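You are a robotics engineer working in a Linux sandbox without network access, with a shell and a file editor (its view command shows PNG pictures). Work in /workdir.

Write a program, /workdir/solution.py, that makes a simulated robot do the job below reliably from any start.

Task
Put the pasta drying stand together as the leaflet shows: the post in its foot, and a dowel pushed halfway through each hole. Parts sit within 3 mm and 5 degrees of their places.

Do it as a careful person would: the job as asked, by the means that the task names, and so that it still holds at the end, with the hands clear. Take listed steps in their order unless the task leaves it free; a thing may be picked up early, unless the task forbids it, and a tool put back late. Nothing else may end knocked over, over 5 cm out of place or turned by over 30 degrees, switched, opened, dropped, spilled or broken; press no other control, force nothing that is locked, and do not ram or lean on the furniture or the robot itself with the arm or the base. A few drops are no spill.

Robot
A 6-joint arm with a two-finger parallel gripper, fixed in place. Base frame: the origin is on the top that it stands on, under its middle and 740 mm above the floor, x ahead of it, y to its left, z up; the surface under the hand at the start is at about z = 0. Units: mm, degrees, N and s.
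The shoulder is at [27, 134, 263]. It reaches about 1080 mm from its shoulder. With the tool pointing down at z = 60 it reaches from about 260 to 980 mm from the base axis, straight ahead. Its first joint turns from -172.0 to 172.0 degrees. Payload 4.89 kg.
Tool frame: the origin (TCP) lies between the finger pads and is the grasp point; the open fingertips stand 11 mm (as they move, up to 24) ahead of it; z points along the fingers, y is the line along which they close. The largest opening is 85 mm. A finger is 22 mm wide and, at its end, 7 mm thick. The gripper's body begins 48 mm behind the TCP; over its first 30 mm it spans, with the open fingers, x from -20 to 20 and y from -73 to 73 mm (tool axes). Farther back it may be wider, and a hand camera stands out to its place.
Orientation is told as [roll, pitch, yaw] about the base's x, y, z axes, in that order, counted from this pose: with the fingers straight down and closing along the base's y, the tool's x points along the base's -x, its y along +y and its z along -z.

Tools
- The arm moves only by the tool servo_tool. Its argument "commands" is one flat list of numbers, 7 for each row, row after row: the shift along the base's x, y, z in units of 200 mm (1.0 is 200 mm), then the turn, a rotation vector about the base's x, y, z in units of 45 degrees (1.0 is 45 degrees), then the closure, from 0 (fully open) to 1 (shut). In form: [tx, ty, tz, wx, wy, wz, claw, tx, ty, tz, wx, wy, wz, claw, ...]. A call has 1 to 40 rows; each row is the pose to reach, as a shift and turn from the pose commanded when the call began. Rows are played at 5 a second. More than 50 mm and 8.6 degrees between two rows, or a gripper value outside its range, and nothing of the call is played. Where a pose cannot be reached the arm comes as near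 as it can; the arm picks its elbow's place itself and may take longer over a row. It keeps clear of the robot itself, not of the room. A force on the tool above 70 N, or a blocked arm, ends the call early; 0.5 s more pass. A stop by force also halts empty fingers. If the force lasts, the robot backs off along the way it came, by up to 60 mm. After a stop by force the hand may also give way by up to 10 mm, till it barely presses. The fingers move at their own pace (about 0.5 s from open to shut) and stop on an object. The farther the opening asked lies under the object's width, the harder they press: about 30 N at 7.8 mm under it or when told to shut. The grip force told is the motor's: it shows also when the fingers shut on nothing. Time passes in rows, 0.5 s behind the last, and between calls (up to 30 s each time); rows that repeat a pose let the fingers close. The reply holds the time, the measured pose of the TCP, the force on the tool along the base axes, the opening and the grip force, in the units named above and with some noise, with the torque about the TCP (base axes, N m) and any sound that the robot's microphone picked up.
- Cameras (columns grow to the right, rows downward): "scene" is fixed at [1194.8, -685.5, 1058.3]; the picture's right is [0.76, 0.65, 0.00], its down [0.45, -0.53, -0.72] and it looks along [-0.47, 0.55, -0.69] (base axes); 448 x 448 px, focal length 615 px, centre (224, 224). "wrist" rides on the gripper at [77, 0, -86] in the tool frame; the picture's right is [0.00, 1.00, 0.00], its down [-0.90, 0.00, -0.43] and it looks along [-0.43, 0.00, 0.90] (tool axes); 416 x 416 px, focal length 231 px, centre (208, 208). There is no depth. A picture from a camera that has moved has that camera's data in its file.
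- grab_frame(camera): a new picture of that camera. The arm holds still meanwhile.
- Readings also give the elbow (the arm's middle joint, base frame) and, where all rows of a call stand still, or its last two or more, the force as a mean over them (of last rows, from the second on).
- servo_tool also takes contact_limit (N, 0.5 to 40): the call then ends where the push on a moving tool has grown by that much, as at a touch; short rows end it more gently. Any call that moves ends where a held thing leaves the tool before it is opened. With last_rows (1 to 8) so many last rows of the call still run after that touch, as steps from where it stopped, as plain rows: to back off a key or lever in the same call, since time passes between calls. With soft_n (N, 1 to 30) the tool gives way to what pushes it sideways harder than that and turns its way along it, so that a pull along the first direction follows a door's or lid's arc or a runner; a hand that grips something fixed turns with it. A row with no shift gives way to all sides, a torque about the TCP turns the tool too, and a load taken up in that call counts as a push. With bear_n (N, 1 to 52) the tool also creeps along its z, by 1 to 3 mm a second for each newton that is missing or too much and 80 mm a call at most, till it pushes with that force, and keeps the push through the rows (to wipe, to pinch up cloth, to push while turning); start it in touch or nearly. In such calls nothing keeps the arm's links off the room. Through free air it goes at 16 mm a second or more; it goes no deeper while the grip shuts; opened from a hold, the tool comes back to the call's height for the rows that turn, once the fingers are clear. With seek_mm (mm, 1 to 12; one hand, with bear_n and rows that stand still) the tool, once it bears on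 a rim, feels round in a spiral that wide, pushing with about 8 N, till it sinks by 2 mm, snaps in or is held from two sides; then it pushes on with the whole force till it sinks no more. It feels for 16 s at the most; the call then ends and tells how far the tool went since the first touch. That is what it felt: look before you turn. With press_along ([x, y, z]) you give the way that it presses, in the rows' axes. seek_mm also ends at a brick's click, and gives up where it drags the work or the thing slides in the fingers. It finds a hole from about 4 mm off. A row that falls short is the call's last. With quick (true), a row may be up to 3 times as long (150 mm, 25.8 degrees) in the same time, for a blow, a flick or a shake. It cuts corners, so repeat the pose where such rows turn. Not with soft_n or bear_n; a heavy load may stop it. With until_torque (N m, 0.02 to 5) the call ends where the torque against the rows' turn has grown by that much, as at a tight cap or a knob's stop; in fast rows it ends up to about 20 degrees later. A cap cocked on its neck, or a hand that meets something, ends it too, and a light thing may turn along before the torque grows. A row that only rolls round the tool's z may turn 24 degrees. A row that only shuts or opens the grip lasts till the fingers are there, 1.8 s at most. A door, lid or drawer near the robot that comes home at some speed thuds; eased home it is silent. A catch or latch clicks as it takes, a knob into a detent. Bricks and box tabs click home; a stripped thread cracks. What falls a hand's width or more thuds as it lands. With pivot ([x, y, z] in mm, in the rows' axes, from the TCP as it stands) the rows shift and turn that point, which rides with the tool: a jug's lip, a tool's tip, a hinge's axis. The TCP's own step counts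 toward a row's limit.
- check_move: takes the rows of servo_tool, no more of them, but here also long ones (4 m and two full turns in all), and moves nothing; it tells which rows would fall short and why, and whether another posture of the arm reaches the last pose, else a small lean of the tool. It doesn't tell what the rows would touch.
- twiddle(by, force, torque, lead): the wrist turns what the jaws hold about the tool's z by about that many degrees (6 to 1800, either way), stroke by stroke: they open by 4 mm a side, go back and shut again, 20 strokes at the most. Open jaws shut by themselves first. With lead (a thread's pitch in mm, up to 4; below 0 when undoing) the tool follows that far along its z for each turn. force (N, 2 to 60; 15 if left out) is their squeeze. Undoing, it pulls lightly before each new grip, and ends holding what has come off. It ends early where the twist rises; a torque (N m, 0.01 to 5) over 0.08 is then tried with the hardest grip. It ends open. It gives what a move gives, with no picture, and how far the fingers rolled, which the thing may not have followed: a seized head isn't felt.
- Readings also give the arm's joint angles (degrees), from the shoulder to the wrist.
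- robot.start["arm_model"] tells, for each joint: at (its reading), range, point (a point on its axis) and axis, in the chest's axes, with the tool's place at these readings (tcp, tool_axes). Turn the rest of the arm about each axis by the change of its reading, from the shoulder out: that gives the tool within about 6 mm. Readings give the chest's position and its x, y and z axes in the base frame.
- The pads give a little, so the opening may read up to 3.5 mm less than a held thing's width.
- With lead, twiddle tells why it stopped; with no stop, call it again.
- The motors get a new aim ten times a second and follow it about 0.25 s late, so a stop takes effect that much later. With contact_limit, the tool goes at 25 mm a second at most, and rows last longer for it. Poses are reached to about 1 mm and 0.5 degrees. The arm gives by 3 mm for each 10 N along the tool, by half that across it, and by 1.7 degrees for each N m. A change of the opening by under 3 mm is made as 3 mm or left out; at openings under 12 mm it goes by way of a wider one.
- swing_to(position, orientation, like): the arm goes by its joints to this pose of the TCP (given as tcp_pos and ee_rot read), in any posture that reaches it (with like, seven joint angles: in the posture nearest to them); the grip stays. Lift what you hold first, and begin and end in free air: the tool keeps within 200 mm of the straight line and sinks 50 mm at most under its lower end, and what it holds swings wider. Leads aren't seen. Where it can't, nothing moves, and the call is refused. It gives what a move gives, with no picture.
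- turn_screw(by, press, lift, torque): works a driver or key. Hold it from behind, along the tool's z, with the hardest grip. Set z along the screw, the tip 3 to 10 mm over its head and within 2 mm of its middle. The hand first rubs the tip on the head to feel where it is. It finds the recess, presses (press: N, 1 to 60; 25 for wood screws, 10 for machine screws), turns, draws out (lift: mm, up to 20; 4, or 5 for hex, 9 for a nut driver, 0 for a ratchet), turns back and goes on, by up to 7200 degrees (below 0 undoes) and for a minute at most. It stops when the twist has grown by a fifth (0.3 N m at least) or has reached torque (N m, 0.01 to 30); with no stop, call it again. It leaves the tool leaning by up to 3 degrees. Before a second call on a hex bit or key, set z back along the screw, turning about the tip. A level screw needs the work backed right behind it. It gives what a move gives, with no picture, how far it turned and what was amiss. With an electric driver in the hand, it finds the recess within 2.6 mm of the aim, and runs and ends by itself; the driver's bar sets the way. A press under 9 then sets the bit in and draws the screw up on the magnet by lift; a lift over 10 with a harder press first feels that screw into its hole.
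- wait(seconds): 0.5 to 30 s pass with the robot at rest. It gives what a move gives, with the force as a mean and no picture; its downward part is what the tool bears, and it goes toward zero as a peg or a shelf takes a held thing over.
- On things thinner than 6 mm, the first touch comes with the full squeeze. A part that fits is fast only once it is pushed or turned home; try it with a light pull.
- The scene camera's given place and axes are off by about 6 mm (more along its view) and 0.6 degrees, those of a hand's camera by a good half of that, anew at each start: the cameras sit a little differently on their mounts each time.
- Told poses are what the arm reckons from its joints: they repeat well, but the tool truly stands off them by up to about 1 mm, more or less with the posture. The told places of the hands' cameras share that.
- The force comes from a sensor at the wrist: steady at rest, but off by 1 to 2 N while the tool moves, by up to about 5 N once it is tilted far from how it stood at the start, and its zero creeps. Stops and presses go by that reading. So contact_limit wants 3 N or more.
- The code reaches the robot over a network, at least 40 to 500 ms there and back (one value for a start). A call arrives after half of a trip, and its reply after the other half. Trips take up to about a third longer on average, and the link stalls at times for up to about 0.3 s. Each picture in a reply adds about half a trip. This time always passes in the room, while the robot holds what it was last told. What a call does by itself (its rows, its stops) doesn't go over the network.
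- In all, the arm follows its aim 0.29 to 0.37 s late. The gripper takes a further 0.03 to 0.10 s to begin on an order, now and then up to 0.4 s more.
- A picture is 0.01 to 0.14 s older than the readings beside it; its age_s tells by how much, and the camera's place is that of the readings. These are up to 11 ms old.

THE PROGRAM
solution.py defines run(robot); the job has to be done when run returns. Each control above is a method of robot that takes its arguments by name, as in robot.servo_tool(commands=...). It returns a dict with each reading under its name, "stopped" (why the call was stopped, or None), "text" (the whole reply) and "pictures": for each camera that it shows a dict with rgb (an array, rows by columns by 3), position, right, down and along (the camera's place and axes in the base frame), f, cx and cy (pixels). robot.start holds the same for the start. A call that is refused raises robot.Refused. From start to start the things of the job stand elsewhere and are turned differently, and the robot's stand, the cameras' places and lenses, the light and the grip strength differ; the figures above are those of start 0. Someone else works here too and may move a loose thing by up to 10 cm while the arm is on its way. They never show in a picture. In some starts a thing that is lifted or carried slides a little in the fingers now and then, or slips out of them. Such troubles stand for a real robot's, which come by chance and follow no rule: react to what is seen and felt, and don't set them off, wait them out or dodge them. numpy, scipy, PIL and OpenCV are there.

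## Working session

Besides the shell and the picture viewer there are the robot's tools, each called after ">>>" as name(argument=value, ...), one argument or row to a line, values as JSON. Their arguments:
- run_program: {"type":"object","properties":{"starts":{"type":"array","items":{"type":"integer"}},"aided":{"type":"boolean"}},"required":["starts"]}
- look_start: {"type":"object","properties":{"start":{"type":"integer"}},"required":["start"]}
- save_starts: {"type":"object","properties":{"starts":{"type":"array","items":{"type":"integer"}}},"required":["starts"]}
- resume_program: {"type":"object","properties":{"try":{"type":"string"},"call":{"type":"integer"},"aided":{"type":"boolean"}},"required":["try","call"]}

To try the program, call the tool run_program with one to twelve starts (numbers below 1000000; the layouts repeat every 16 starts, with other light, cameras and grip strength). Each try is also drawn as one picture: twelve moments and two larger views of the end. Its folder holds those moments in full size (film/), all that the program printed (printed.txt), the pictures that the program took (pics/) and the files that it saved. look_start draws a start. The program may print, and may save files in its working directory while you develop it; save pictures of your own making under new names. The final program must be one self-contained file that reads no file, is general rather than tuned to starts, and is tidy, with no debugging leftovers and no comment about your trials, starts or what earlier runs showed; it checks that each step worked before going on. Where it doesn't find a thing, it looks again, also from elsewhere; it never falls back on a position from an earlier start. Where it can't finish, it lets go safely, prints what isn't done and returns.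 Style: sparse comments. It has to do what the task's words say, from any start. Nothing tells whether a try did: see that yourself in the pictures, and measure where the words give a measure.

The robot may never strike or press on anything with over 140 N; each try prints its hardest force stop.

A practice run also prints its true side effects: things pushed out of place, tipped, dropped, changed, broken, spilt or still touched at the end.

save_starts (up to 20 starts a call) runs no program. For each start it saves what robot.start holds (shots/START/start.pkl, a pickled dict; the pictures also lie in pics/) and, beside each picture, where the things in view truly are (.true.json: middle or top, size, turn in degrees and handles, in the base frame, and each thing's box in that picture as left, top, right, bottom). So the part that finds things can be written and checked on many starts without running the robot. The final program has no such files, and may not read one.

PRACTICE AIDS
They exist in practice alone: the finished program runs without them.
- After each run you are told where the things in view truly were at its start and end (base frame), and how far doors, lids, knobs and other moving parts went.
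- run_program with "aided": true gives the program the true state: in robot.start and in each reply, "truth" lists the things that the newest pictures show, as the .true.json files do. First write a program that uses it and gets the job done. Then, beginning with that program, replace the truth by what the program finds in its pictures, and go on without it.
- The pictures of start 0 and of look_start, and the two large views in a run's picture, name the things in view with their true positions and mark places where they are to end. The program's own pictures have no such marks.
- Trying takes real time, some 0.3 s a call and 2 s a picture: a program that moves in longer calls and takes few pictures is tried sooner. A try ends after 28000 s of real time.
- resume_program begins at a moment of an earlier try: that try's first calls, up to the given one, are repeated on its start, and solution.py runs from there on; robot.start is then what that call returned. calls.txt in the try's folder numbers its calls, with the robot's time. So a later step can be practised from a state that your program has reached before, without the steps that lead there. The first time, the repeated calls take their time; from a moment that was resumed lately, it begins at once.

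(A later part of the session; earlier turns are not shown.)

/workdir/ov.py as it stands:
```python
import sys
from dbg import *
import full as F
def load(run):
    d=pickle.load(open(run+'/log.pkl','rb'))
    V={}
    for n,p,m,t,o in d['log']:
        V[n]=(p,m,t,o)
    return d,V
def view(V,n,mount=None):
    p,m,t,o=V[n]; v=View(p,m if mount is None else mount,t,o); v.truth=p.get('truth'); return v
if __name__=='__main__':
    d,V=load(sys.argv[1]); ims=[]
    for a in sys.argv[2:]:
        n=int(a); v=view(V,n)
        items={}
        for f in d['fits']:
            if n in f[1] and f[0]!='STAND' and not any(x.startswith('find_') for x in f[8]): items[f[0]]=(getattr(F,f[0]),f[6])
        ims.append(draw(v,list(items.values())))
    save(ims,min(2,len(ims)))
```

View /workdir/view/a.png

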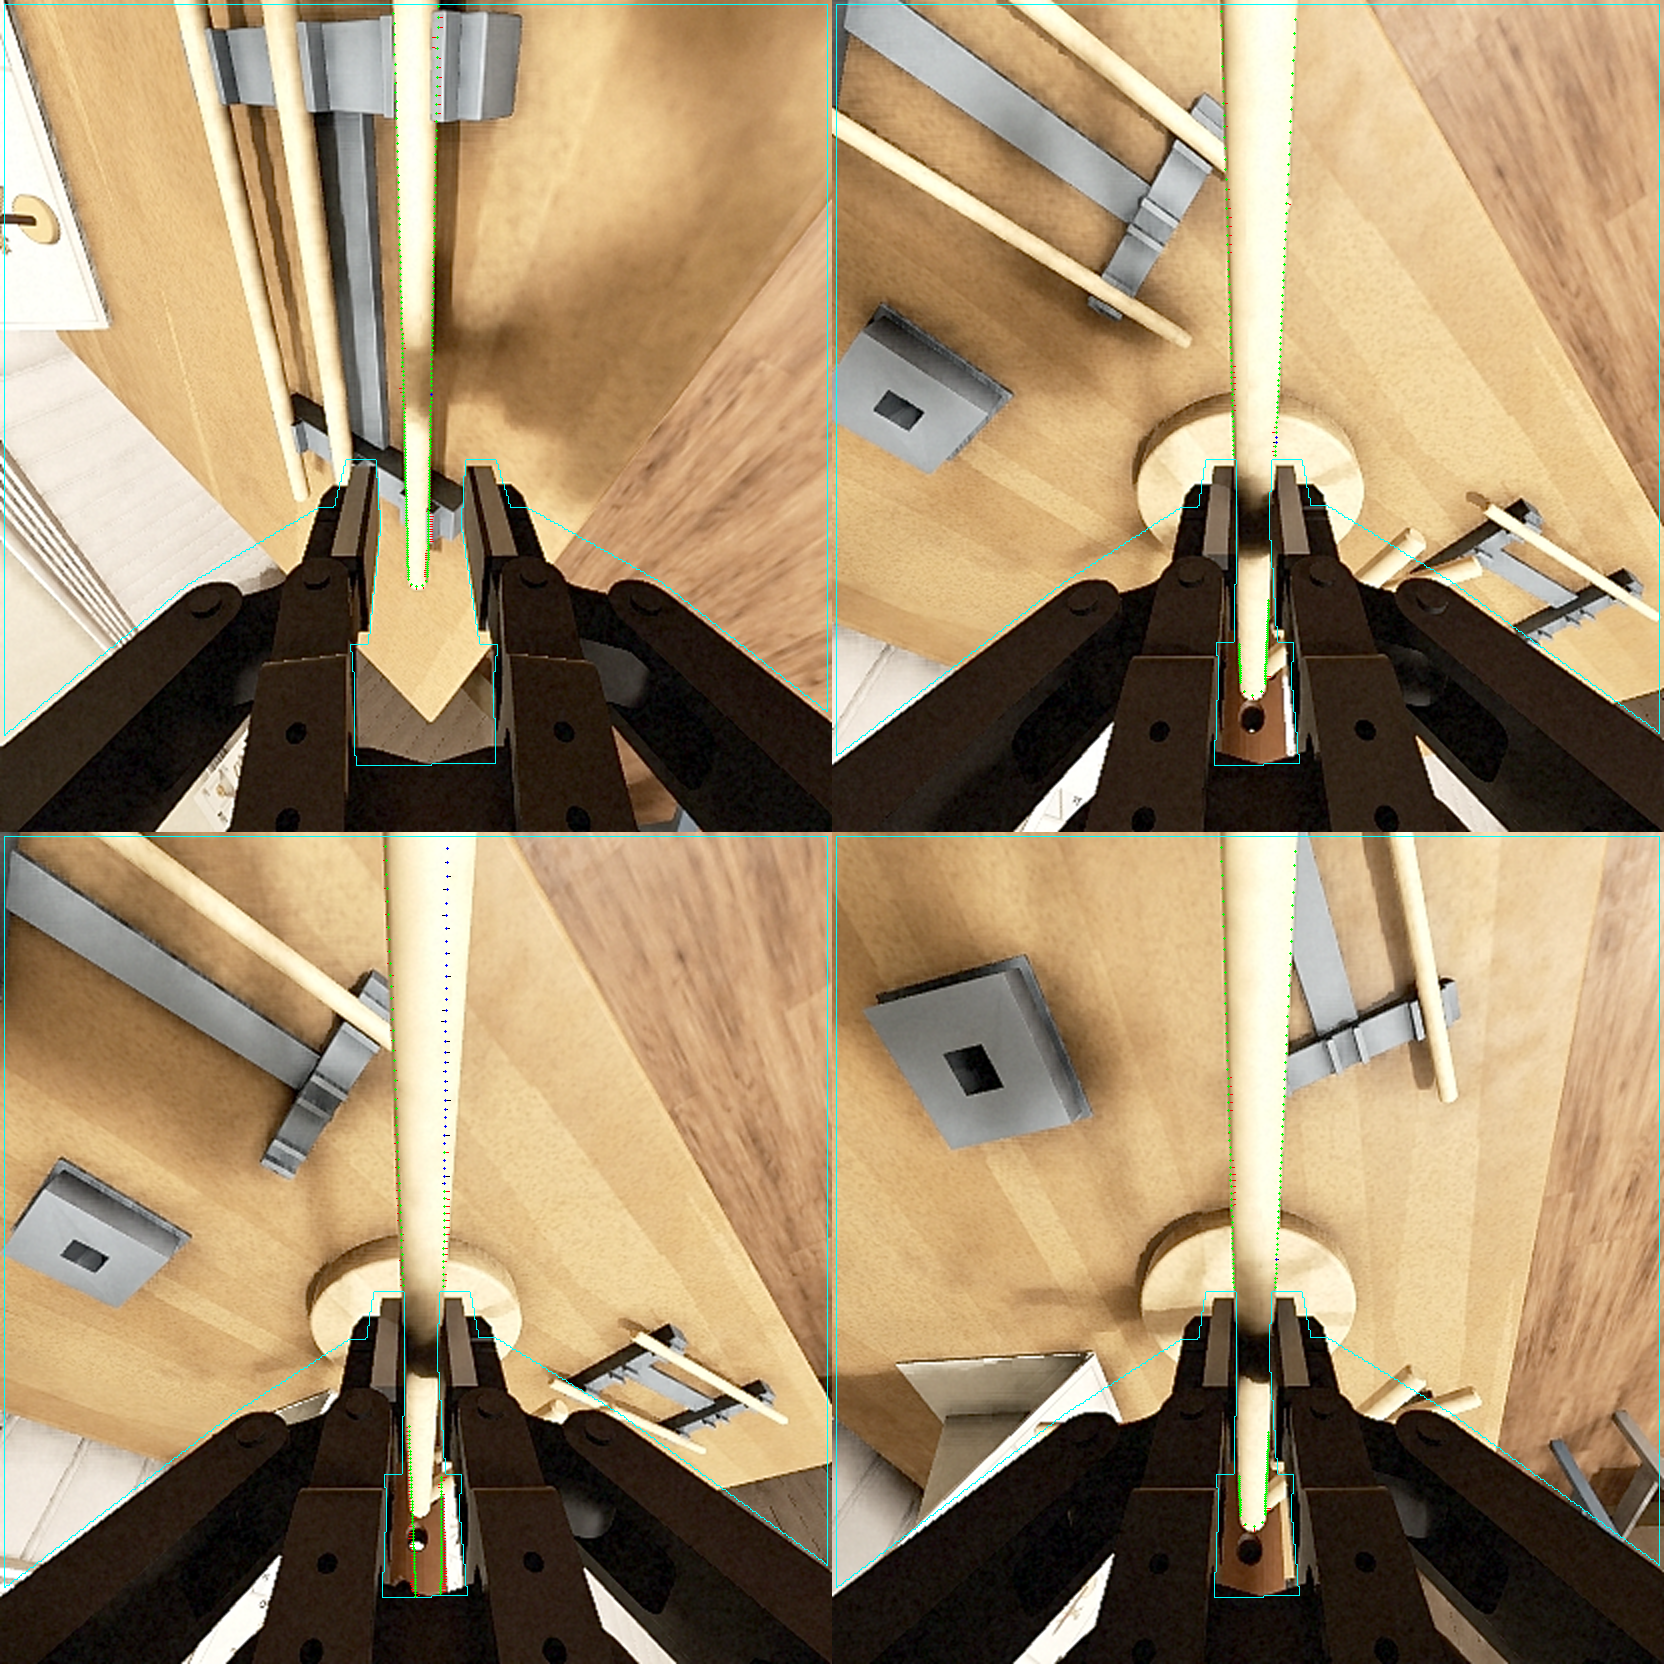

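```bash
cd /workdir && sed -n 52,113p runs/029_start103/out.txt | cut -c1-190; echo; grep -n -B4 '!!' runs/029_start110/out.txt | cut -c1-250 | grep -v '^[0-9]*: *!!' | head -24
```

```text
      #66 [565.6  21.  141.2] F [-0.2  1.3  3.3] w 33.7 T [-0.17, 0.08, -0.01]
      #67 [565.3  20.8 126. ] F [0.2 1.7 0.9] w 33.7 T [-0.1, 0.02, 0.28]
    = True
  > release [52] #67 176s
  > check_stand [0, 3] #69 181s
    fit DISC [72] share 0.96 moved [ 2.  -0.5 -0. ] [-0. -0.  0.] ERR [ 1.1  0.9 -0.2] yaw 18.4/64.2 true -69.0 tilt 0.0 true 0
    fit DISC [74] share 0.92 moved [-1.3  0.7 -0. ] [ 0. -0. -0.] ERR [-0.3  1.2 -0.2] yaw 18.4/64.1 true -69.0 tilt 0.0 true 0
    fit DISC [72, 74] share 0.94 moved [-0.6  0.3 -0. ] [0. 0. 0.] ERR [ 0.4  1.  -0.3] yaw 18.4/63.9 true -69.0 tilt 0.0 true 0
    fit SEATED_POST [72, 74] share 0.96 moved [-0.1 -0.3  0. ] [ 0.1 -0.1  0.1] ERR [ 0.   0.5 -0.5] yaw -71.6/-141.9 true -69.0 tilt 0.2 true 0
> fill_hole [0] #74 188s
  > insert_dowel [0] #74 188s
    > take_dowel [0] #74 188s
      > locate_dowel [0] #74 188s
        > plan_dowel [0] #75 190s
          = [810.1 249.2  21. ] ((0, 0), 90) draw [0. 0. 2.]
        find_dowels [77] [808.5 246.6  21. ]ERR [-0.5  0.6 -0. ] yaw | [835.4 158.4  21. ]ERR [-0.6  0.4 -0. ] yaw | [822.4 201.1  21. ]ERR [-0.6  0.1 -0. ] yaw
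        > plan_dowel [0] #77 193s
          = [808.5 246.6  21. ] ((0, 0), 90) draw [0. 0. 2.]
      fit HELD_DOWEL [80] share 0.64 moved [0.1 0.4 0.1] [ 0.   0.  -0.1] ERR [-0.5  0.2  0.1] yaw 17.1/-162.9 true -163.0 tilt 90.0 true 8
      > take [10.0] #80 198s
        #81 [839.1 255.3  68. ] F [ 0.5  0.4 -0.8] w 23.5 T [-0.05, 0.06, 0.03]
        #82 [828.  252.   35.3] F [ 0.5  0.  -0.1] w 23.5 T [-0.06, 0.09, 0.04]
        #83 [828.  252.   35.3] F [ 0.5  0.  -0.2] w 9.5 T [-0.04, 0.04, 0.03]
        #84 [828.  252.4 109.9] F [-0.   0.1 -0.5] w 9.5 T [-0.05, 0.01, 0.0]
    > aim [0, 0, 0] #84 207s
      > look_at_held_dowel [] #86 215s
        fit HELD_DOWEL [86] share 0.94 moved [-0.   0.3 -0. ] [ 0.  -0.2 -0. ] ERR [ 0.1 -0.1 -0. ] yaw 111.2/-71.8 true -72.0 tilt 91.8 true 9
      fit SEATED_POST [86] share 0.97 moved [ 0.  -0.8  0.1] [ 0.2 -0.   0. ] ERR [-1.3  0.1 -0.4] yaw -71.6/-153.3 true -69.0 tilt 0.4 true 0
    > push [0, -24, 85] #87 218s
      #88 [499.5 180.6 148.1] F [ 0.4  0.8 -0.5] w 9.5 T [-0.11, 0.06, 0.0]
      #89 [502.8 171.5 148.3] F [-0.1  0.8 -0.2] w 9.5 T [-0.12, -0.01, 0.02]
      #90 [505.8 161.8 147.2] F [ 0.4  0.9 -0.1] w 9.5 T [-0.12, 0.11, -0.03]
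      #91 [510.1 152.1 147.5] F [-0.1  1.8 -0.2] w 9.5 T [-0.14, 0.0, 0.02]
      #92 [512.6 142.8 147. ] F [-0.3  2.2 -0.6] w 9.5 T [-0.02, 0.07, 0.02]
      #93 [508.9 151.6 146.8] F [ 0.8 -1.  -1.3] w 9.5 T [-0.09, 0.01, 0.01]
      #94 [512.4 142.9 146.8] F [-0.2  2.4 -0.3] w 9.5 T [-0.17, 0.09, 0.0]
      #95 [509.2 151.2 149.7] F [ 1.  -1.1 -1.8] w 9.5 T [-0.16, 0.03, 0.01]
      #96 [512.6 143.1 149.9] F [-0.8  2.1 -1.1] w 9.5 T [0.02, 0.09, -0.01]
      #97 [508.6 151.6 144. ] F [ 0.7 -1.  -1.2] w 9.5 T [-0.05, -0.03, 0.05]
      #98 [511.7 143.8 143.7] F [-0.1  1.8 -0.5] w 9.5 T [-0.14, -0.01, 0.05]
      #99 [515.1 133.3 143.5] F [ 0.1  2.  -0.5] w 9.5 T [-0.2, 0.05, 0.02]
      #100 [518.6 124.5 143.3] F [-0.4  1.4 -0.6] w 9.5 T [-0.16, 0.01, 0.01]
      #101 [522.9 108.3 144.1] F [ 0.   1.9 -0.8] w 9.5 T [-0.14, 0.03, 0.02]
      #102 [528.3  93.7 143.5] F [-0.1  1.3 -0.2] w 9.5 T [-0.15, -0.01, 0.01]
      #103 [533.6  78.3 143.4] F [-0.1  1.3 -0. ] w 9.5 T [-0.09, 0.06, -0.02]
      #104 [534.7  73.8 142.9] F [-0.1  2.2 -0.3] w 9.5 T [-0.15, 0.04, -0.01]
      #105 [531.4  76.8 143.8] F [ 0.5  0.6 -0.2] w 9.5 T [-0.13, 0.02, 0.01]
      #106 [533.   72.7 143.7] F [-0.2  1.5  0.2] w 9.5 T [-0.13, 0.01, 0.0]
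      #107 [531.7  77.2 142.6] F [ 0.5  0.6 -0.6] w 9.5 T [-0.13, 0.07, -0.01]
      = 85
    > leave_dowel [0, 0, 85] #107 268s
      > release [24.0] #107 268s
  > centre_dowel [0] #109 272s
    > check_dowel [0] #109 272s
      > check_stand [0] #109 272s
        fit DISC [112] share 0.91 moved [-1.1  9.  -0. ] [-0. -0.  0.] ERR [ 0.6  1.2 -0.3] yaw 18.4/64.1 true -70.0 tilt 0.0 true 0
        fit DISC [112] share 0.91 moved [-0.  0. -0.] [-0. -0.  0.] ERR [ 0.6  1.2 -0.3] yaw 18.4/64.2 true -70.0 tilt 0.0 true 0
        fit SEATED_POST [112] share 0.92 moved [-0.  -0.2  0. ] [ 0.3 -0.1 -0. ] ERR [ 0.2  0.4 -0.5] yaw 92.4/-114.3 true -70.0 tilt 0.3 true 0
        fit STAND [112] share 0.47 moved [-0.1 -0.1  0. ] [ 0.  -0.   1.5] ERR [ 0.1  0.2 -0.5] yaw 93.9/-116.4 true -70.0 tilt 0.3 true 0
      > measure_dowel [0] #112 278s
        fit DOWEL [112] share 0.18 moved [-0. -0. -0.] [-0.  -0.   0.3] ERR [ 15.4 -77.5  -0.8] yaw 89.3/94.2 true -70.0 tilt 88.2 true 9
        = {0: -48.2}

31-    fit POST [52, 56] share 0.85 moved [-0.  -0.3  0. ] [ 0.3 -0.1  0.1] ERR [ 0.5  0.3 -0.3] yaw 70.8/-19.2 true 71.0 tilt 90.3 true 90
32-    > take [34.0] #56 122s
33-      #57 [ 808.2 -354.5   59.2] F [-0.1  0.4  0.2] w 45.9 T [-0.1, -0.02, 0.02]
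34-      #58 STOP stopped in row 3: the force on the tool changed by as much as was asked; the commanded pose now lies on the row's line, as far along as the tool got ['tcp_pos: [808.1, -354.9, 56.9]', 'ft_force: [0.3, 0.2, 1.5]', 'grip_width: 46.2',
--
479-      > check_stand [5] #348 826s
480-        fit DISC [351] share 0.53 moved [-1.  -0.3 -0. ] [ 0.  0. -0.] ERR [-1.2 -0.1 -0.7] yaw -21.9/-46.4 true -22.0 tilt 0.1 true 0
481-        fit DISC [351] share 0.26 moved [7.1 4.3 0. ] [ 0.  0. -0.] ERR [-71.2 -46.9   0. ] yaw -0.0/-3.8 true -22.0 tilt 0.0 true 0
482-        fit DISC [351] share 0.31 moved [ 6.3 -1.5 -0. ] [ 0.  -0.   2.6] ERR [-64.7 -47.7   0. ] yaw 8.6/-118.6 true -22.0 tilt 0.0 true 0
--
491-      > check_stand [5] #351 830s
492-        fit DISC [354] share 0.56 moved [-1.1 -0.4 -0. ] [ 0.  0. -0.] ERR [-1.3 -0.1 -0.7] yaw -21.9/-46.4 true -22.0 tilt 0.1 true 0
493-        fit DISC [354] share 0.27 moved [5.2 4.2 0. ] [-0.  0. -0.] ERR [-73.  -46.9   0. ] yaw -0.0/75.2 true -22.0 tilt 0.0 true 0
494-        fit DISC [354] share 0.24 moved [0.5 0.3 0. ] [-0.   0.  -1.7] ERR [-72.5 -46.7   0. ] yaw -9.0/57.3 true -22.0 tilt 0.0 true 0
--
503-      > check_stand [5] #354 833s
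504-        fit DISC [357] share 0.58 moved [-1.2 -0.5 -0. ] [ 0.  0. -0.] ERR [-1.5 -0.2 -0.7] yaw -21.9/-46.4 true -22.0 tilt 0.1 true 0
505-        fit DISC [357] share 0.28 moved [12.4  3.1 -0. ] [0. 0. 0.] ERR [-65.9 -48.1  -0. ] yaw 0.0/-40.2 true -22.0 tilt 0.0 true 0
506-        fit DISC [357] share 0.28 moved [ 5.3 -3.8  0. ] [-0.  -0.   1.5] ERR [-59.4 -48.2   0. ] yaw 36.6/166.7 true -22.0 tilt 0.0 true 0
--
515-      > check_stand [5] #357 836s
516-        fit DISC [360] share 0.59 moved [-1.1  0.1 -0. ] [-0.  0.  0.] ERR [-1.2  0.4 -0.7] yaw -21.9/-46.3 true -22.0 tilt 0.1 true 0
517-        fit DISC [360] share 0.27 moved [3.  5.1 0. ] [-0.  0. -0.] ERR [-72.2 -46.1   0. ] yaw -0.0/44.9 true -22.0 tilt 0.0 true 0
518-        fit DISC [360] share 0.29 moved [0.3 0.2 0. ] [-0.   0.  -1.2] ERR [-71.9 -46.    0. ] yaw -12.3/-7.4 true -22.0 tilt 0.0 true 0
```

```bash
cd /workdir && sed -n 18,48p runs/029_start110/out.txt | cut -c1-420; echo; sed -n 1,22p runs/029_start106/out.txt | cut -c1-200; grep -n 'fit DISC' runs/029_start106/out.txt | awk '{print $1,$4,$6,$7,$8,$9,$10,$11}' | head -20;  python ov.py runs/029_start110 351 56
```

```text
    > look_round [] #26 63s
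    find_leaflet [25, 26, 29, 30, 31, 32] [409.7 -40.8   0. ]
    find_post [25, 26, 29, 30, 31, 32] [ 785.  -348.9   17. ]ERR [ 5.  -3.9  0. ] yaw
  > make_room [] #32 74s
  > calibrate [] #32 74s
    = {}
> seat_post [] #49 107s
  > take_post [] #49 107s
    > locate_post [] #49 107s
      find_post [52] [ 780.1 -344.5   17. ]ERR [ 0.1  0.5 -0. ] yaw
    > plan_post [] #52 113s
      = [ 1.3  7.7 21.7] z [-0.2 -1.  -0.2] [-0.2  0.1 -1. ] aside False
    fit POST [56] share 0.82 moved [ 0.4 -0.1 -0. ] [-0.4  0.   0.1] ERR [ 0.4  0.3 -0. ] yaw 70.9/-19.1 true 71.0 tilt 90.0 true 90
    fit POST [52, 56] share 0.85 moved [-0.  -0.3  0. ] [ 0.3 -0.1  0.1] ERR [ 0.5  0.3 -0.3] yaw 70.8/-19.2 true 71.0 tilt 90.3 true 90
    > take [34.0] #56 122s
      #57 [ 808.2 -354.5   59.2] F [-0.1  0.4  0.2] w 45.9 T [-0.1, -0.02, 0.02]
      #58 STOP stopped in row 3: the force on the tool changed by as much as was asked; the commanded pose now lies on the row's line, as far along as the tool got ['tcp_pos: [808.1, -354.9, 56.9]', 'ft_force: [0.3, 0.2, 1.5]', 'grip_width: 46.2', 'joint angles: [-33.7, 68.2, 0.0, 37.7, 93.9, 93.3, -13.9]', "stopped in row 3: the force on the tool changed by as much as was asked; the commanded pose now lies on the ro
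      !! the fingers met something
    !! the fingers met something
  !! the fingers met something
> let_go [] #58 125s
  > release [60.2] #58 125s
> seat_post [] #60 128s
  > take_post [] #60 128s
    > locate_post [] #60 128s
      find_post [63] [ 762.3 -369.4   17. ]ERR [-0.7  0.6  0. ] yaw
    > plan_post [] #63 132s
      = [-0.1  7.8 21.7] z [ 0.  -1.  -0.2] [-0.2  0.1 -1. ] aside False
    fit POST [67] share 0.65 moved [0.1 0.2 0. ] [-1.5 -0.  -0.3] ERR [-0.5  0.7  0.1] yaw 71.3/-18.7 true -108.0 tilt 90.0 true 90
    fit POST [63, 67] share 0.74 moved [-0.1  0.5  0.1] [-0.1  0.2  0.2] ERR [-0.4  0.6  0.5] yaw 71.5/-18.5 true -108.0 tilt 89.9 true 90
    > take [34.0] #67 142s

> survey [] #0 0s
  > find_layout [] #0 0s
    > rise [] #1 1s
    find_leaflet [4, 6] [368.1  14.   -0. ]ERR [ 0.9 -5.3  0.1] yaw
    > look_round [] #6 10s
    find_leaflet [4, 6, 9, 10, 11, 12] [370.5  15.4  -0.1]ERR [ 3.5 -3.3 -0.4] yaw
    find_post [4, 6, 9, 10, 11, 12] [687.2 -30.7  16.9]ERR [ 1.2 -0.7 -0.1] yaw
  > make_room [] #12 21s
    !! the leaflet is in the way of the arm
  !! the leaflet is in the way of the arm
> let_go [] #12 49s
> survey [] #12 49s
  > find_layout [] #12 49s
    > rise [] #13 68s
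    > look_round [] #18 73s
    find_leaflet [16, 18, 21, 22, 23, 24] [374.2  16.1   0. ]ERR [ 6.3 -3.2  0.2] yaw
    find_post [16, 18, 21, 22, 23, 24] [686.6 -31.   16.9]ERR [ 0.6 -1.  -0.1] yaw
  > make_room [] #24 84s
    #25 [591.9 -68.3 480.3] F [ 0.4 -0.5 -0.4] w 0.0 T [0.11, 0.08, -0.01]
    #26 [262.3  45.5 170. ] F [ 1.5 -1.2 -0.6] w 0.0 T [0.03, 0.18, -0.08]
    #27 [263.   50.8 129.7] F [ 1.6 -1.7 -1.1] w 0.0 T [0.06, 0.16, -0.12]
    #28 [265.   99.2 130.4] F [ 1.2 -2.6  0.2] w 0.0 T [0.16, 0.21, -0.14]
93: [85] 0.96 moved [-0.7 -3.9 0. ]
94: [87] 0.93 moved [-0. 0.4 -0. ]
95: [85, share 0.95 moved [0. 0.2 0.
137: [121] 0.85 moved [-0.3 1.3 -0. ]
138: [121] 0.86 moved [-0.3 1.3 -0. ]
185: [155] 0.83 moved [ 0.4 -1. -0.
186: [155] 0.83 moved [ 0.5 -1. -0.
207: [167] 0.83 moved [-0.2 -0.4 -0. ]
208: [167] 0.83 moved [-0.2 -0.4 -0. ]
255: [200] 0.79 moved [-0.1 0.2 -0. ]
256: [200] 0.79 moved [-0.1 0.2 -0. ]
278: [213] 0.80 moved [-0. 0.6 -0. ]
279: [213] 0.80 moved [-0. 0.6 -0. ]
337: [258] 0.13 moved [ 7.8 -13.2 0.
338: [258] 0.76 moved [ 0.4 1.3 -0.
339: [258] 0.75 moved [-0. -0. -0.] [
340: [258] 0.75 moved [ 0. 0. -0.]
347: [261] 0.79 moved [-0.9 -0.4 -0. ]
348: [264] 0.75 moved [-1. 0.3 -0. ]
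349: [261, share 0.77 moved [-0.9 -0. -0.
```

View /workdir/view/a.png

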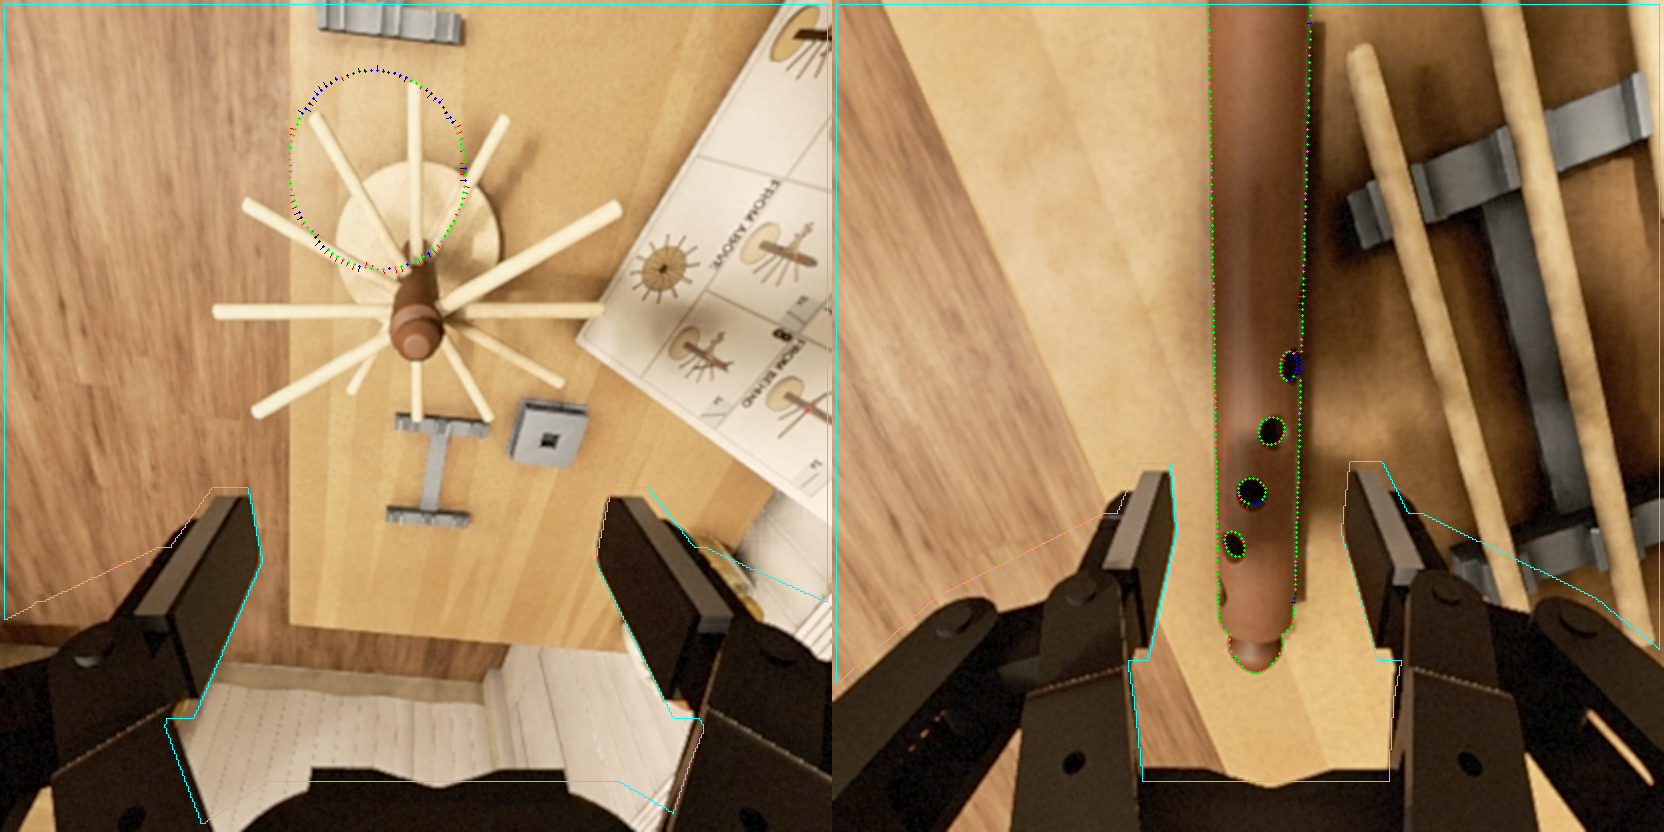

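```bash
cd /workdir && sed -n 284,352p runs/029_start106/out.txt | cut -c1-170
```

```text
        = {0: 0.2, 1: 0.2, 2: 0.5}
> fill_hole [3] #213 516s
  > insert_dowel [3] #213 516s
    > take_dowel [3] #213 516s
      > locate_dowel [3] #213 516s
        > plan_dowel [3] #214 517s
          = [ 339.4 -393.3   21. ] ((180, 0), 130) draw [0. 0. 2.]
        find_dowels [216] [ 311.5 -385.1   21. ]ERR [-0.5 -0.1 -0. ] yaw | [ 328.5 -294.1   21. ]ERR [ 0.5  0.9 -0. ] yaw | [ 319.3 -338.1   21. ]ERR [-0.7  0.9 -0. ] yaw
        > plan_dowel [3] #216 523s
          = [ 311.5 -385.1   21. ] ((180, 0), 130) draw [0. 0. 2.]
      fit HELD_DOWEL [220] share 0.90 moved [-0. -0. -0.] [ 0. -0.  0.] ERR [-0.5 -0.1 -0. ] yaw 169.9/169.9 true -10.0 tilt 90.0 true 8
      > take [10.0] #220 531s
        #221 [ 379.8 -397.2   66.1] F [ 1.3 -1.9 -0.8] w 24.1 T [0.18, 0.2, -0.13]
        #222 [ 365.3 -395.1   34.4] F [ 1.3 -1.9 -0.4] w 24.1 T [0.18, 0.14, -0.14]
        #223 [ 365.4 -395.1   34.5] F [ 1.3 -1.9 -0. ] w 9.6 T [0.15, 0.13, -0.17]
        #224 [ 365.2 -394.5  109.3] F [ 1.1 -1.8 -0.6] w 9.6 T [0.16, 0.16, -0.15]
    > aim [3, 180, 0] #224 539s
      > look_at_held_dowel [] #228 562s
        fit HELD_DOWEL [228] share 0.52 moved [-0.  -0.1 -0.3] [-0.1  1.5  0. ] ERR [ 0.6 -2.6 -0.2] yaw -86.3/98.1 true -82.0 tilt 93.6 true 9
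        fit HELD_DOWEL [228] share 0.40 moved [-0.  -0.1  0.3] [-0.   1.5  0. ] ERR [ 1.1 -5.9  0. ] yaw -86.4/98.1 true -82.0 tilt 93.6 true 9
        fit HELD_DOWEL [228] share 0.81 moved [-0.1 -0.1 -0.6] [-0.  2.  0.] ERR [ 0.2  1.  -0.8] yaw -85.8/98.1 true -82.0 tilt 94.1 true 9
      fit SEATED_POST [228] share 0.57 moved [ 0.  -0.4  1.6] [ 0.3  0.  -0. ] ERR [ 0.1 -0.6  1. ] yaw -171.7/34.2 true -171.0 tilt 0.3 true 0
    > push [0, -24, 130.0] #229 565s
      #230 [ 567.2 -321.5  222. ] F [-0.2  0.1  0.1] w 9.6 T [-0.11, -0.1, -0.04]
      #231 [ 565.8 -310.7  221.6] F [-0.2  0.2  0.2] w 9.6 T [-0.17, -0.06, -0.04]
      #232 [ 564.6 -300.7  221.3] F [-0.5 -0.4 -0.4] w 9.6 T [-0.16, -0.11, -0.06]
      #233 [ 563.8 -290.9  220.9] F [-0.6 -0.8 -0.4] w 9.6 T [-0.23, -0.15, -0.03]
      #234 [ 561.9 -282.   220.6] F [-0.8 -0.6  0.3] w 9.6 T [-0.26, -0.18, -0.1]
      #235 [ 560.4 -271.3  220.7] F [-0.3 -0.9  0.1] w 9.6 T [-0.25, -0.14, -0.06]
      #236 [ 558.4 -261.9  220.5] F [-0.  -0.7  0.2] w 9.6 T [-0.25, -0.08, -0.03]
      #237 [ 556.6 -245.7  219.6] F [-0.2 -1.3 -0.9] w 9.6 T [-0.31, -0.16, -0.09]
      #238 [ 558.4 -261.   219.3] F [-0.7  2.2 -1.2] w 9.6 T [-0.06, -0.13, -0.1]
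      #239 [ 556.2 -245.7  219.1] F [-0.5 -0.7  0.1] w 9.6 T [-0.13, -0.12, -0.08]
      #240 [ 554.  -230.4  218.4] F [-0.7 -0.8  0.4] w 9.6 T [-0.13, -0.2, -0.11]
      #241 [ 551.7 -214.1  217.7] F [-0.7 -1.  -0.9] w 9.6 T [-0.13, -0.21, -0.1]
      #242 [ 548.8 -198.1  216.7] F [-0.1 -0.6  0.5] w 9.6 T [-0.08, -0.08, -0.08]
      #243 [ 545.8 -182.4  216. ] F [-0.4 -1.5 -0.8] w 9.6 T [-0.15, -0.16, -0.11]
      #244 [ 548.3 -198.1  217.2] F [-0.7  1.9 -1.3] w 9.6 T [0.19, -0.08, -0.08]
      #245 [ 546.  -181.9  217.1] F [-0.1 -1.5 -0.7] w 9.6 T [-0.11, -0.15, -0.07]
      #246 [ 548.7 -198.9  213.7] F [-1.   2.3 -0.2] w 9.6 T [0.18, -0.03, 0.02]
      #247 [ 546.5 -183.3  213.8] F [-0.2 -1.2 -1.8] w 9.6 T [-0.33, -0.16, -0.06]
      #248 [ 550.5 -197.3  215.3] F [-1.1  2.  -1.4] w 9.6 T [0.1, -0.1, -0.1]
      #249 [ 548.4 -183.1  214.8] F [-0.2 -1.1 -0.2] w 9.6 T [-0.13, -0.13, -0.09]
      #250 [ 545.7 -166.8  214.4] F [-0.3 -1.4 -0.4] w 9.6 T [-0.16, -0.16, -0.08]
      #251 [ 543.2 -182.1  213.9] F [-0.7  1.9 -0.3] w 9.6 T [0.27, -0.01, 0.0]
      #252 [ 542.1 -167.5  214.1] F [-0.4 -1.8 -0.3] w 9.6 T [-0.18, -0.16, -0.07]
      #253 [ 543.9 -182.3  214.2] F [-1.1  2.2 -1.5] w 9.6 T [0.07, -0.15, -0.1]
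      = 116.0
    > leave_dowel [3, 180, np.float64(116.0)] #253 640s
      > release [24.0] #253 640s
  > centre_dowel [3] #255 644s
    > check_dowel [3] #255 644s
      > check_stand [3] #255 644s
        fit DISC [258] share 0.13 moved [  7.8 -13.2   0. ] [ 0. -0.  0.] ERR [ 6.7 19.5 -0.3] yaw 7.1/-162.2 true -82.0 tilt 0.0 true 0
        fit DISC [258] share 0.76 moved [ 0.4  1.3 -0. ] [ 0.  0. -0.] ERR [ 0.8  0.  -0. ] yaw -0.0/-56.9 true -82.0 tilt 0.0 true 0
        fit DISC [258] share 0.75 moved [-0. -0. -0.] [ 0.   0.  -0.2] ERR [ 0.8  0.  -0. ] yaw -28.2/-45.7 true -82.0 tilt 0.0 true 0
        fit DISC [258] share 0.75 moved [ 0.  0. -0.] [ 0.  0. -0.] ERR [ 0.8  0.  -0. ] yaw -28.2/-45.8 true -82.0 tilt 0.0 true 0
        fit SEATED_POST [258] share 0.51 moved [ 0.  0. -0.] [-0.  -0.1  0. ] ERR [ 0.5  0.1 -0.5] yaw -171.7/172.3 true -172.0 tilt 0.1 true 0
        fit STAND [258] share 0.75 moved [ 0.3 -0.3  0. ] [ 0.   0.  -0.9] ERR [ 0.8 -0.3 -0.5] yaw -172.6/177.1 true -172.0 tilt 0.1 true 0
      > measure_dowel [3] #258 648s
        fit DOWEL [258] share 0.40 moved [-0.   0.1  0. ] [ 0.   0.  -0.4] ERR [  2.5 -16.2  23.6] yaw -1.6/-83.0 true 67.0 tilt 90.0 true 9
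        = {0: 0.2, 1: 0.2, 2: 0.5, 3: 14.0}
      > check_stand [3, 3] #258 648s
        fit DISC [261] share 0.79 moved [-0.9 -0.4 -0. ] [ 0.  0. -0.] ERR [-0.2  0.1 -0. ] yaw -28.2/-41.3 true -82.0 tilt 0.0 true 0
        fit DISC [264] share 0.75 moved [-1.   0.3 -0. ] [-0. -0. -0.] ERR [ 0.1  0.8 -0. ] yaw -28.2/-39.1 true -82.0 tilt 0.0 true 0
        fit DISC [261, 264] share 0.77 moved [-0.9 -0.  -0. ] [ 0.  0. -0.] ERR [-0.1  0.4 -0. ] yaw -28.2/-51.7 true -82.0 tilt 0.0 true 0
        fit SEATED_POST [261, 264] share 0.53 moved [-0.   0.1  0. ] [0. 0. 0.] ERR [-0.1  0.4 -0.5] yaw -172.6/-65.2 true -172.0 tilt 0.0 true 0
        fit STAND [261, 264] share 0.72 moved [-0.1 -0.5  0. ] [ 0.  -0.  -0.1] ERR [-0.2 -0.1 -0.4] yaw -172.6/-85.2 true -172.0 tilt 0.0 true 0
      > measure_dowel [3, 110] #264 656s
```

```bash
cd /workdir && cat > pf.py <<'EOF'
import sys,re,glob,numpy as np
for run in sorted(sum([glob.glob('/workdir/runs/%s*'%a) for a in sys.argv[1:]],[])):
    L=open(run+'/out.txt').read().split('\n'); print(run[14:])
    i=0;k=None
    while i<len(L):
        m=re.search(r'> (aim|shift_dowel) \[(\d)',L[i])
        if m: k=m.group(1)[0]+m.group(2)
        if '> push' in L[i]:
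            P=[];F=[];i+=1
            while L[i].strip().startswith('#'):
                g=re.findall(r'\[([^\]]*)\]',L[i])
                if 'STOP' not in L[i]: P.append(np.array(g[0].split(),float));F.append(np.array(g[1].split(),float))
                i+=1
            P,F=np.array(P),np.array(F)
            if len(P)>5 and k[0]=='a':
                d=(P[-1]-P[0])*(1,1,0); d/=np.linalg.norm(d)+1e-9; s=(P-P[0])@d; f=-(F-F[:2].mean(0))@d
                print(' ',k,' '.join(('%d'%round(10*x) if ds>0 else '(%d)'%round(10*x)) for x,ds in zip(f[1:],np.diff(s))))
        i+=1
EOF
python pf.py 028 029
```

```text
028_start80
  a0 0 2 0 -1 -1 5 1 0 1 1 1 2 (-4)
  a1 -1 -3 -1 0 -1 -1 -3 -2 -3 -3 14 (-27) -4 2 2 (-5)
  a2 0 1 6 2 5 5 (-2)
  a3 0 3 -1 1 0 -2 0 1 1 3 (-3)
  a4 0 3 1 6 3 0 3 3 3 3 3 1 3 (-5)
  a5 0 2 -3 3 -3 1 2 -1 2 1 1 11 0 (-4)
028_start87
  a0 0 3 3 7 6 7 7 8 4 5 (-7)
  a1 1 6 -1 15 (-21) 15 (-13) 16 (-24) 2 0 11 (-4)
  a2 -1 4 0 0 1 4 (-5)
028_start90
  a0 3 2 -1 0 6 -1 -1 2 -1 0 2 1 (0)
  a1 0 2 3 2 -1 -2 0 4 0 6 2 5 4 (-3)
  a2 -1 -1 0 2 -1 -2 4 -1 0 0 5 4 4 (-7)
  a3 -1 -6 8 10 7 7 6 9 10 6 7 6 16 (-4) -6 (-5)
  a4 1 4 3 1 2 0 1 4 5 5 -2 5 3 (-2)
  a5 3 1 1 3 -3 2 3 4 -1 0 3 4 3 (2)
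028_start98
  a0 3 1 3 1 0 4 (-1)
  a1 0 4 8 9 7 5 10 9 11 6 11 14 (-21) 7 10 (-3)
  a2 1 -6 1 9 1 0 (-4)
  a3 1 0 14 21 (-20) 12 11 11 (-5)
029_start103
  a0 1 0 10 15 (-19) 16 (-21) 15 (-19) 10 12 7 11 6 6 14 (-3) 8 (-3)
029_start106
  a0 1 3 1 1 4 -3 5 0 -2 -3 -1 -1 (1)
  a1 -1 7 0 -1 6 4 -1 3 3 5 5 6 4 (-2)
  a2 0 -2 0 0 5 0 6 1 2 1 2 9 2 (-5)
  a3 0 5 9 6 10 9 14 (-21) 8 9 11 8 16 (-18) 16 (-23) 13 (-20) 12 15 (-18) 19 (-22)
  a4 -1 8 3 6 6 3 2 2 7 0 13 1 5 (-1)
  a5 1 4 1 -4 0 1 1 4 7 1 -3 1 1 (-4)
029_start110
  a0 0 2 1 2 0 1 -1 -3 3 6 (-4)
  a1 0 4 3 1 0 1 2 1 2 0 (-4)
  a2 1 0 0 0 0 2 0 -3 -2 -2 (-7)
  a3 -2 -1 -1 0 -2 1 2 -1 -3 -3 -1 0 0 (-7)
  a4 -1 2 5 2 6 3 3 1 0 3 3 3 2 (-20)
  a5 1 0 0 4 1 0 -2 1 4 -1 3 3 4 (-9)
029_start114
  a0 1 4 -1 -3 -6 1 (-6)
  a1 -1 2 10 12 10 12 10 9 11 12 5 13 11 (-3)
  a2 -1 -2 -2 -3 -1 0 -3 1 -1 0 (-8)
```

```bash
cd /workdir && for r in 028_start87 028_start90 028_start98 029_start103 029_start106 029_start114; do echo $r; grep -A14 '> aim' runs/$r/out.txt | grep -E '> aim|fit HELD|fit SEATED|> push' | awk '/> aim/{printf "\n%s %s %s ", $3,$4,$5} /fit HELD/{h=$0} /fit SEATED/{sub(/.*share/,"",h); p=$0; sub(/.*ERR/,"",p); printf "%s ||%s", h, p}' | sed 's/moved \[[^]]*\]//' | cut -c1-200; echo; done
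```

```text
028_start87

[0, 0, 0]  0.90  [-0.  -1.4 -0. ] ERR [-0.6  2.6 -0.6] yaw 128.5/-72.6 true -73.0 tilt 90.5 true 8 || [-0.1  0.2  0.4] yaw -72.4/148.3 true -73.0 tilt 0.2 true 0
[1, 0, 0]  0.91  [ 0.1 -4.1  0. ] ERR [-2.3  3.2 -1.7] yaw -49.1/-43.2 true -43.0 tilt 88.1 true 9 || [ 0.6 -0.1  0.4] yaw -73.2/-82.7 true -73.0 tilt 0.3 true 0
[1, 0, 0]  0.91  [-0.  -1.1  0. ] ERR [-4.4  4.4 -2.7] yaw 137.1/-43.3 true -43.0 tilt 90.9 true 9 || [ 0.2 -0.5 -0.5] yaw -73.2/-92.1 true -73.0 tilt 0.3 true 0
[1, 0, 0]  0.91  [-0.  -0.5 -0. ] ERR [-4.6  5.  -2.9] yaw 129.4/-43.4 true -43.0 tilt 91.5 true 10 || [-2.8  2.5 -0.5] yaw -73.2/-92.1 true -74.0 tilt 0.3 true 0 0.91 moved [ 0.1  0.  -1.1] [-0.  -0.
[1, 0, 24]  0.94  [-0.1  2.5  0. ] ERR [-3.1  2.1  0.5] yaw 57.3/-41.9 true -41.0 tilt 94.1 true 16 || [-0.7 -0.4 -0.5] yaw -73.0/-27.2 true -74.0 tilt 0.4 true 0 0.94 moved [-1.9 -0.2  3.5] [-0.1  2.
[1, 0, 24]  0.93  [0.  0.3 0. ] ERR [-3.2  2.5  0.9] yaw 51.8/-43.5 true -43.0 tilt 92.4 true 16 || [ 0.3 -0.4  0. ] yaw -73.4/-18.6 true -74.0 tilt 0.3 true 0 0.93 moved [-0.6  0.   0.3] [0.  0.3 0. 
[1, 0, 0]  0.88  [ 0.1 -2.3 -0. ] ERR [-2.2  2.8 -1.7] yaw -45.3/-43.7 true -44.0 tilt 89.9 true 10 || [0.5 0.1 0.4] yaw -73.4/-38.5 true -74.0 tilt 0.3 true 0
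[1, 0, 0]  0.89  [-0.  -0.6  0. ] ERR [-3.6  3.8 -2.2] yaw 124.8/-43.4 true -43.0 tilt 91.4 true 11 || [0.6 0.2 0.3] yaw -73.4/-7.4 true -74.0 tilt 0.3 true 0
[1, 0, 0]  0.93  [ 0.  -0.3  0. ] ERR [-4.1  4.3 -2.7] yaw 129.8/-43.4 true -43.0 tilt 91.6 true 11 || [-1.4  2.2  1.3] yaw -73.4/-21.8 true -74.0 tilt 0.3 true 0
[2, 0, 0]  0.86  [-0. -3. -0.] ERR [-2.2  0.8  1. ] yaw -20.0/-13.5 true -13.0 tilt 89.1 true 9 || [ 0.9  0.4 -0. ] yaw -73.4/-85.6 true -73.0 tilt 0.3 true 0

028_start90

[0, 0, 0]  0.97  [-0.  -0.4 -0. ] ERR [-0.5 -0.4  0.3] yaw 5.2/-171.3 true -171.0 tilt 91.5 true 8 || [-0.2 -0.1 -0.8] yaw -171.4/89.3 true -173.0 tilt 0.3 true 0
[1, 180, 0]  0.96  [ 0.   0.1 -0. ] ERR [-0.3 -0.4  0.4] yaw -144.0/38.2 true 38.0 tilt 92.3 true 9 || [-1.  -0.8  0.2] yaw -171.6/156.6 true -172.0 tilt 0.2 true 0
[2, 180, 0]  0.87  [ 0.1 -0.2  0. ] ERR [0.2 1.  0.5] yaw -112.1/67.8 true 68.0 tilt 91.9 true 8 || [-0.9 -0.1  0.1] yaw -172.0/3.0 true -173.0 tilt 0.2 true 0
[3, 180, 0]  0.81  [0.  3.7 0. ] ERR [-0.3 -0.  -0.4] yaw -76.9/97.3 true -83.0 tilt 91.8 true 9 || [-0.9 -0.9 -0.2] yaw -172.5/26.6 true -173.0 tilt 0.2 true 0
[4, 180, 0] 
[5, 180, -12]  0.94  [-0.   0.3 -0. ] ERR [-0.5 -0.4 -0.1] yaw 56.2/157.1 true -23.0 tilt 92.4 true 20 || [-0.3 -0.2  0.3] yaw -173.1/65.2 true -173.0 tilt 0.2 true 0

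028_start98

[0, 0, 0]  0.96  [-0.1 -0.8  0. ] ERR [ 2.4 -0.1 -0.7] yaw -11.0/169.1 true -11.0 tilt 91.1 true 32 || [0.8 0.2 0.6] yaw 168.8/84.4 true 168.0 tilt 0.2 true 0
[1, 0, 0]  0.90  [-0.1 -0.2 -0. ] ERR [ 0.2 -0.1  0.8] yaw 12.8/-161.5 true -161.0 tilt 91.8 true 8 || [ 0.2 -0.2 -0.2] yaw 168.6/172.9 true 168.0 tilt 0.2 true 0
[2, 0, 0]  0.87  [-0.1 -0.2  0. ] ERR [0.9 1.1 0.1] yaw 48.1/-131.8 true -132.0 tilt 91.9 true 8 || [ 1.4 -0.6  0.6] yaw 168.0/-119.8 true 168.0 tilt 0.2 true 0
[3, 0, 0]  0.95  [ 0.1 -2.6  0. ] ERR [ 1.8  4.3 -2.6] yaw -123.7/-101.9 true -102.0 tilt 89.5 true 10 || [ 0.3 -0.5  0.1] yaw 168.2/-88.3 true 168.0 tilt 0.1 true 0
[3, 0, 0]  0.93  [-0.  -0.8  0. ] ERR [ 2.1  7.3 -3.2] yaw 69.7/-101.6 true -102.0 tilt 91.3 true 10 || [ 0.3 -0.5  0.2] yaw 168.2/-84.3 true 168.0 tilt 0.1 true 0
[3, 0, 0]  0.92  [-0.  -0.2  0. ] ERR [ 1.7  8.  -3.3] yaw 78.3/-101.9 true -102.0 tilt 91.9 true 11 || [2.  3.5 1.3] yaw 168.2/-113.7 true 168.0 tilt 0.1 true 0

029_start103

[0, 0, 0]  0.94  [ 0.  -0.2 -0. ] ERR [ 0.1 -0.1 -0. ] yaw 111.2/-71.8 true -72.0 tilt 91.8 true 9 || [-1.3  0.1 -0.4] yaw -71.6/-153.3 true -69.0 tilt 0.4 true 0
[1, 180, 0] 

029_start106

[0, 0, 0]  0.97  [-0.1 -0.5 -0. ] ERR [-0.6 -0.4  0.7] yaw 3.9/-172.2 true -172.0 tilt 91.4 true 8 || [-0.9  0.8 -0.2] yaw -172.7/106.2 true -170.0 tilt 0.6 true 0
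[1, 180, 0]  0.84  [-0.   1.9  0. ] ERR [ 0.7  0.9 -0.1] yaw -138.6/37.5 true 37.0 tilt 94.0 true 10 || [-1.4 -0.9  2.1] yaw -172.4/-119.0 true -171.0 tilt 0.2 true 0
[2, 180, 0]  0.90  [ 0.  -0.4  0. ] ERR [0.1 0.8 0.4] yaw -115.8/67.6 true 68.0 tilt 91.5 true 8 || [ 0.5 -0.6  0.4] yaw -172.2/56.8 true -171.0 tilt 0.4 true 0
[3, 180, 0]  0.81  [-0.  2.  0.] ERR [ 0.2  1.  -0.8] yaw -85.8/98.1 true -82.0 tilt 94.1 true 9 || [ 0.1 -0.6  1. ] yaw -171.7/34.2 true -171.0 tilt 0.3 true 0
[4, 0, 0]  0.94  [ 0.  -0.4 -0. ] ERR [ 0.6 -0.7  0.7] yaw 130.2/-52.7 true 127.0 tilt 91.8 true 9 || [ 0.2 -0.1 -0.1] yaw -172.6/158.8 true -172.0 tilt 0.0 true 0
[5, 180, -12]  0.83  [-0.1  1.9  0. ] ERR [-1.2  0.9 -1.1] yaw 49.6/157.5 true -23.0 tilt 94.0 true 21 || [0.3 0.1 0.7] yaw -172.3/-159.2 true -172.0 tilt 0.3 true 0

029_start114

[0, 0, 0]  0.93  [-0.  -2.4  0. ] ERR [ 1.2 -0.2  1. ] yaw 167.5/167.4 true 167.0 tilt 89.6 true 9 || [ 0.7 -0.1 -0.1] yaw 167.8/103.1 true 169.0 tilt 0.1 true 0
[1, 0, 24]  0.92  [-0.1  2.8 -0. ] ERR [ 0.5 -0.6 -1.1] yaw -60.2/-160.4 true -161.0 tilt 94.6 true 16 || [ 0.2 -0.2  1.1] yaw 168.5/100.3 true 168.0 tilt 0.2 true 0
[1, 0, 24]  0.92  [-0.  -0.1 -0. ] ERR [ 0.9 -1.  -0.9] yaw -67.3/-161.6 true -162.0 tilt 91.9 true 15 || [5.9 1.6 1.4] yaw 168.5/104.3 true 168.0 tilt 0.4 true 0
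[1, 0, 24]  0.94  [ 0.  -0.1 -0. ] ERR [ 0.3 -1.  -0.6] yaw -67.2/-161.6 true -162.0 tilt 92.0 true 15 || [6.9 1.7 1.7] yaw 168.5/104.6 true 168.0 tilt 0.5 true 0
[2, 0, 0] 
[2, 0, 0] 
[2, 0, 0] 
[2, 180, 12]  0.70  [ 0.1  9.9 -0. ] ERR [ 0.5 -0.7  0.3] yaw 147.5/48.0 true 48.0 tilt 92.0 true 29 || [ 0.4 -0.8  0.2] yaw 168.1/-95.9 true 168.0 tilt 0.1 true 0
[3, 0, 0] 
```

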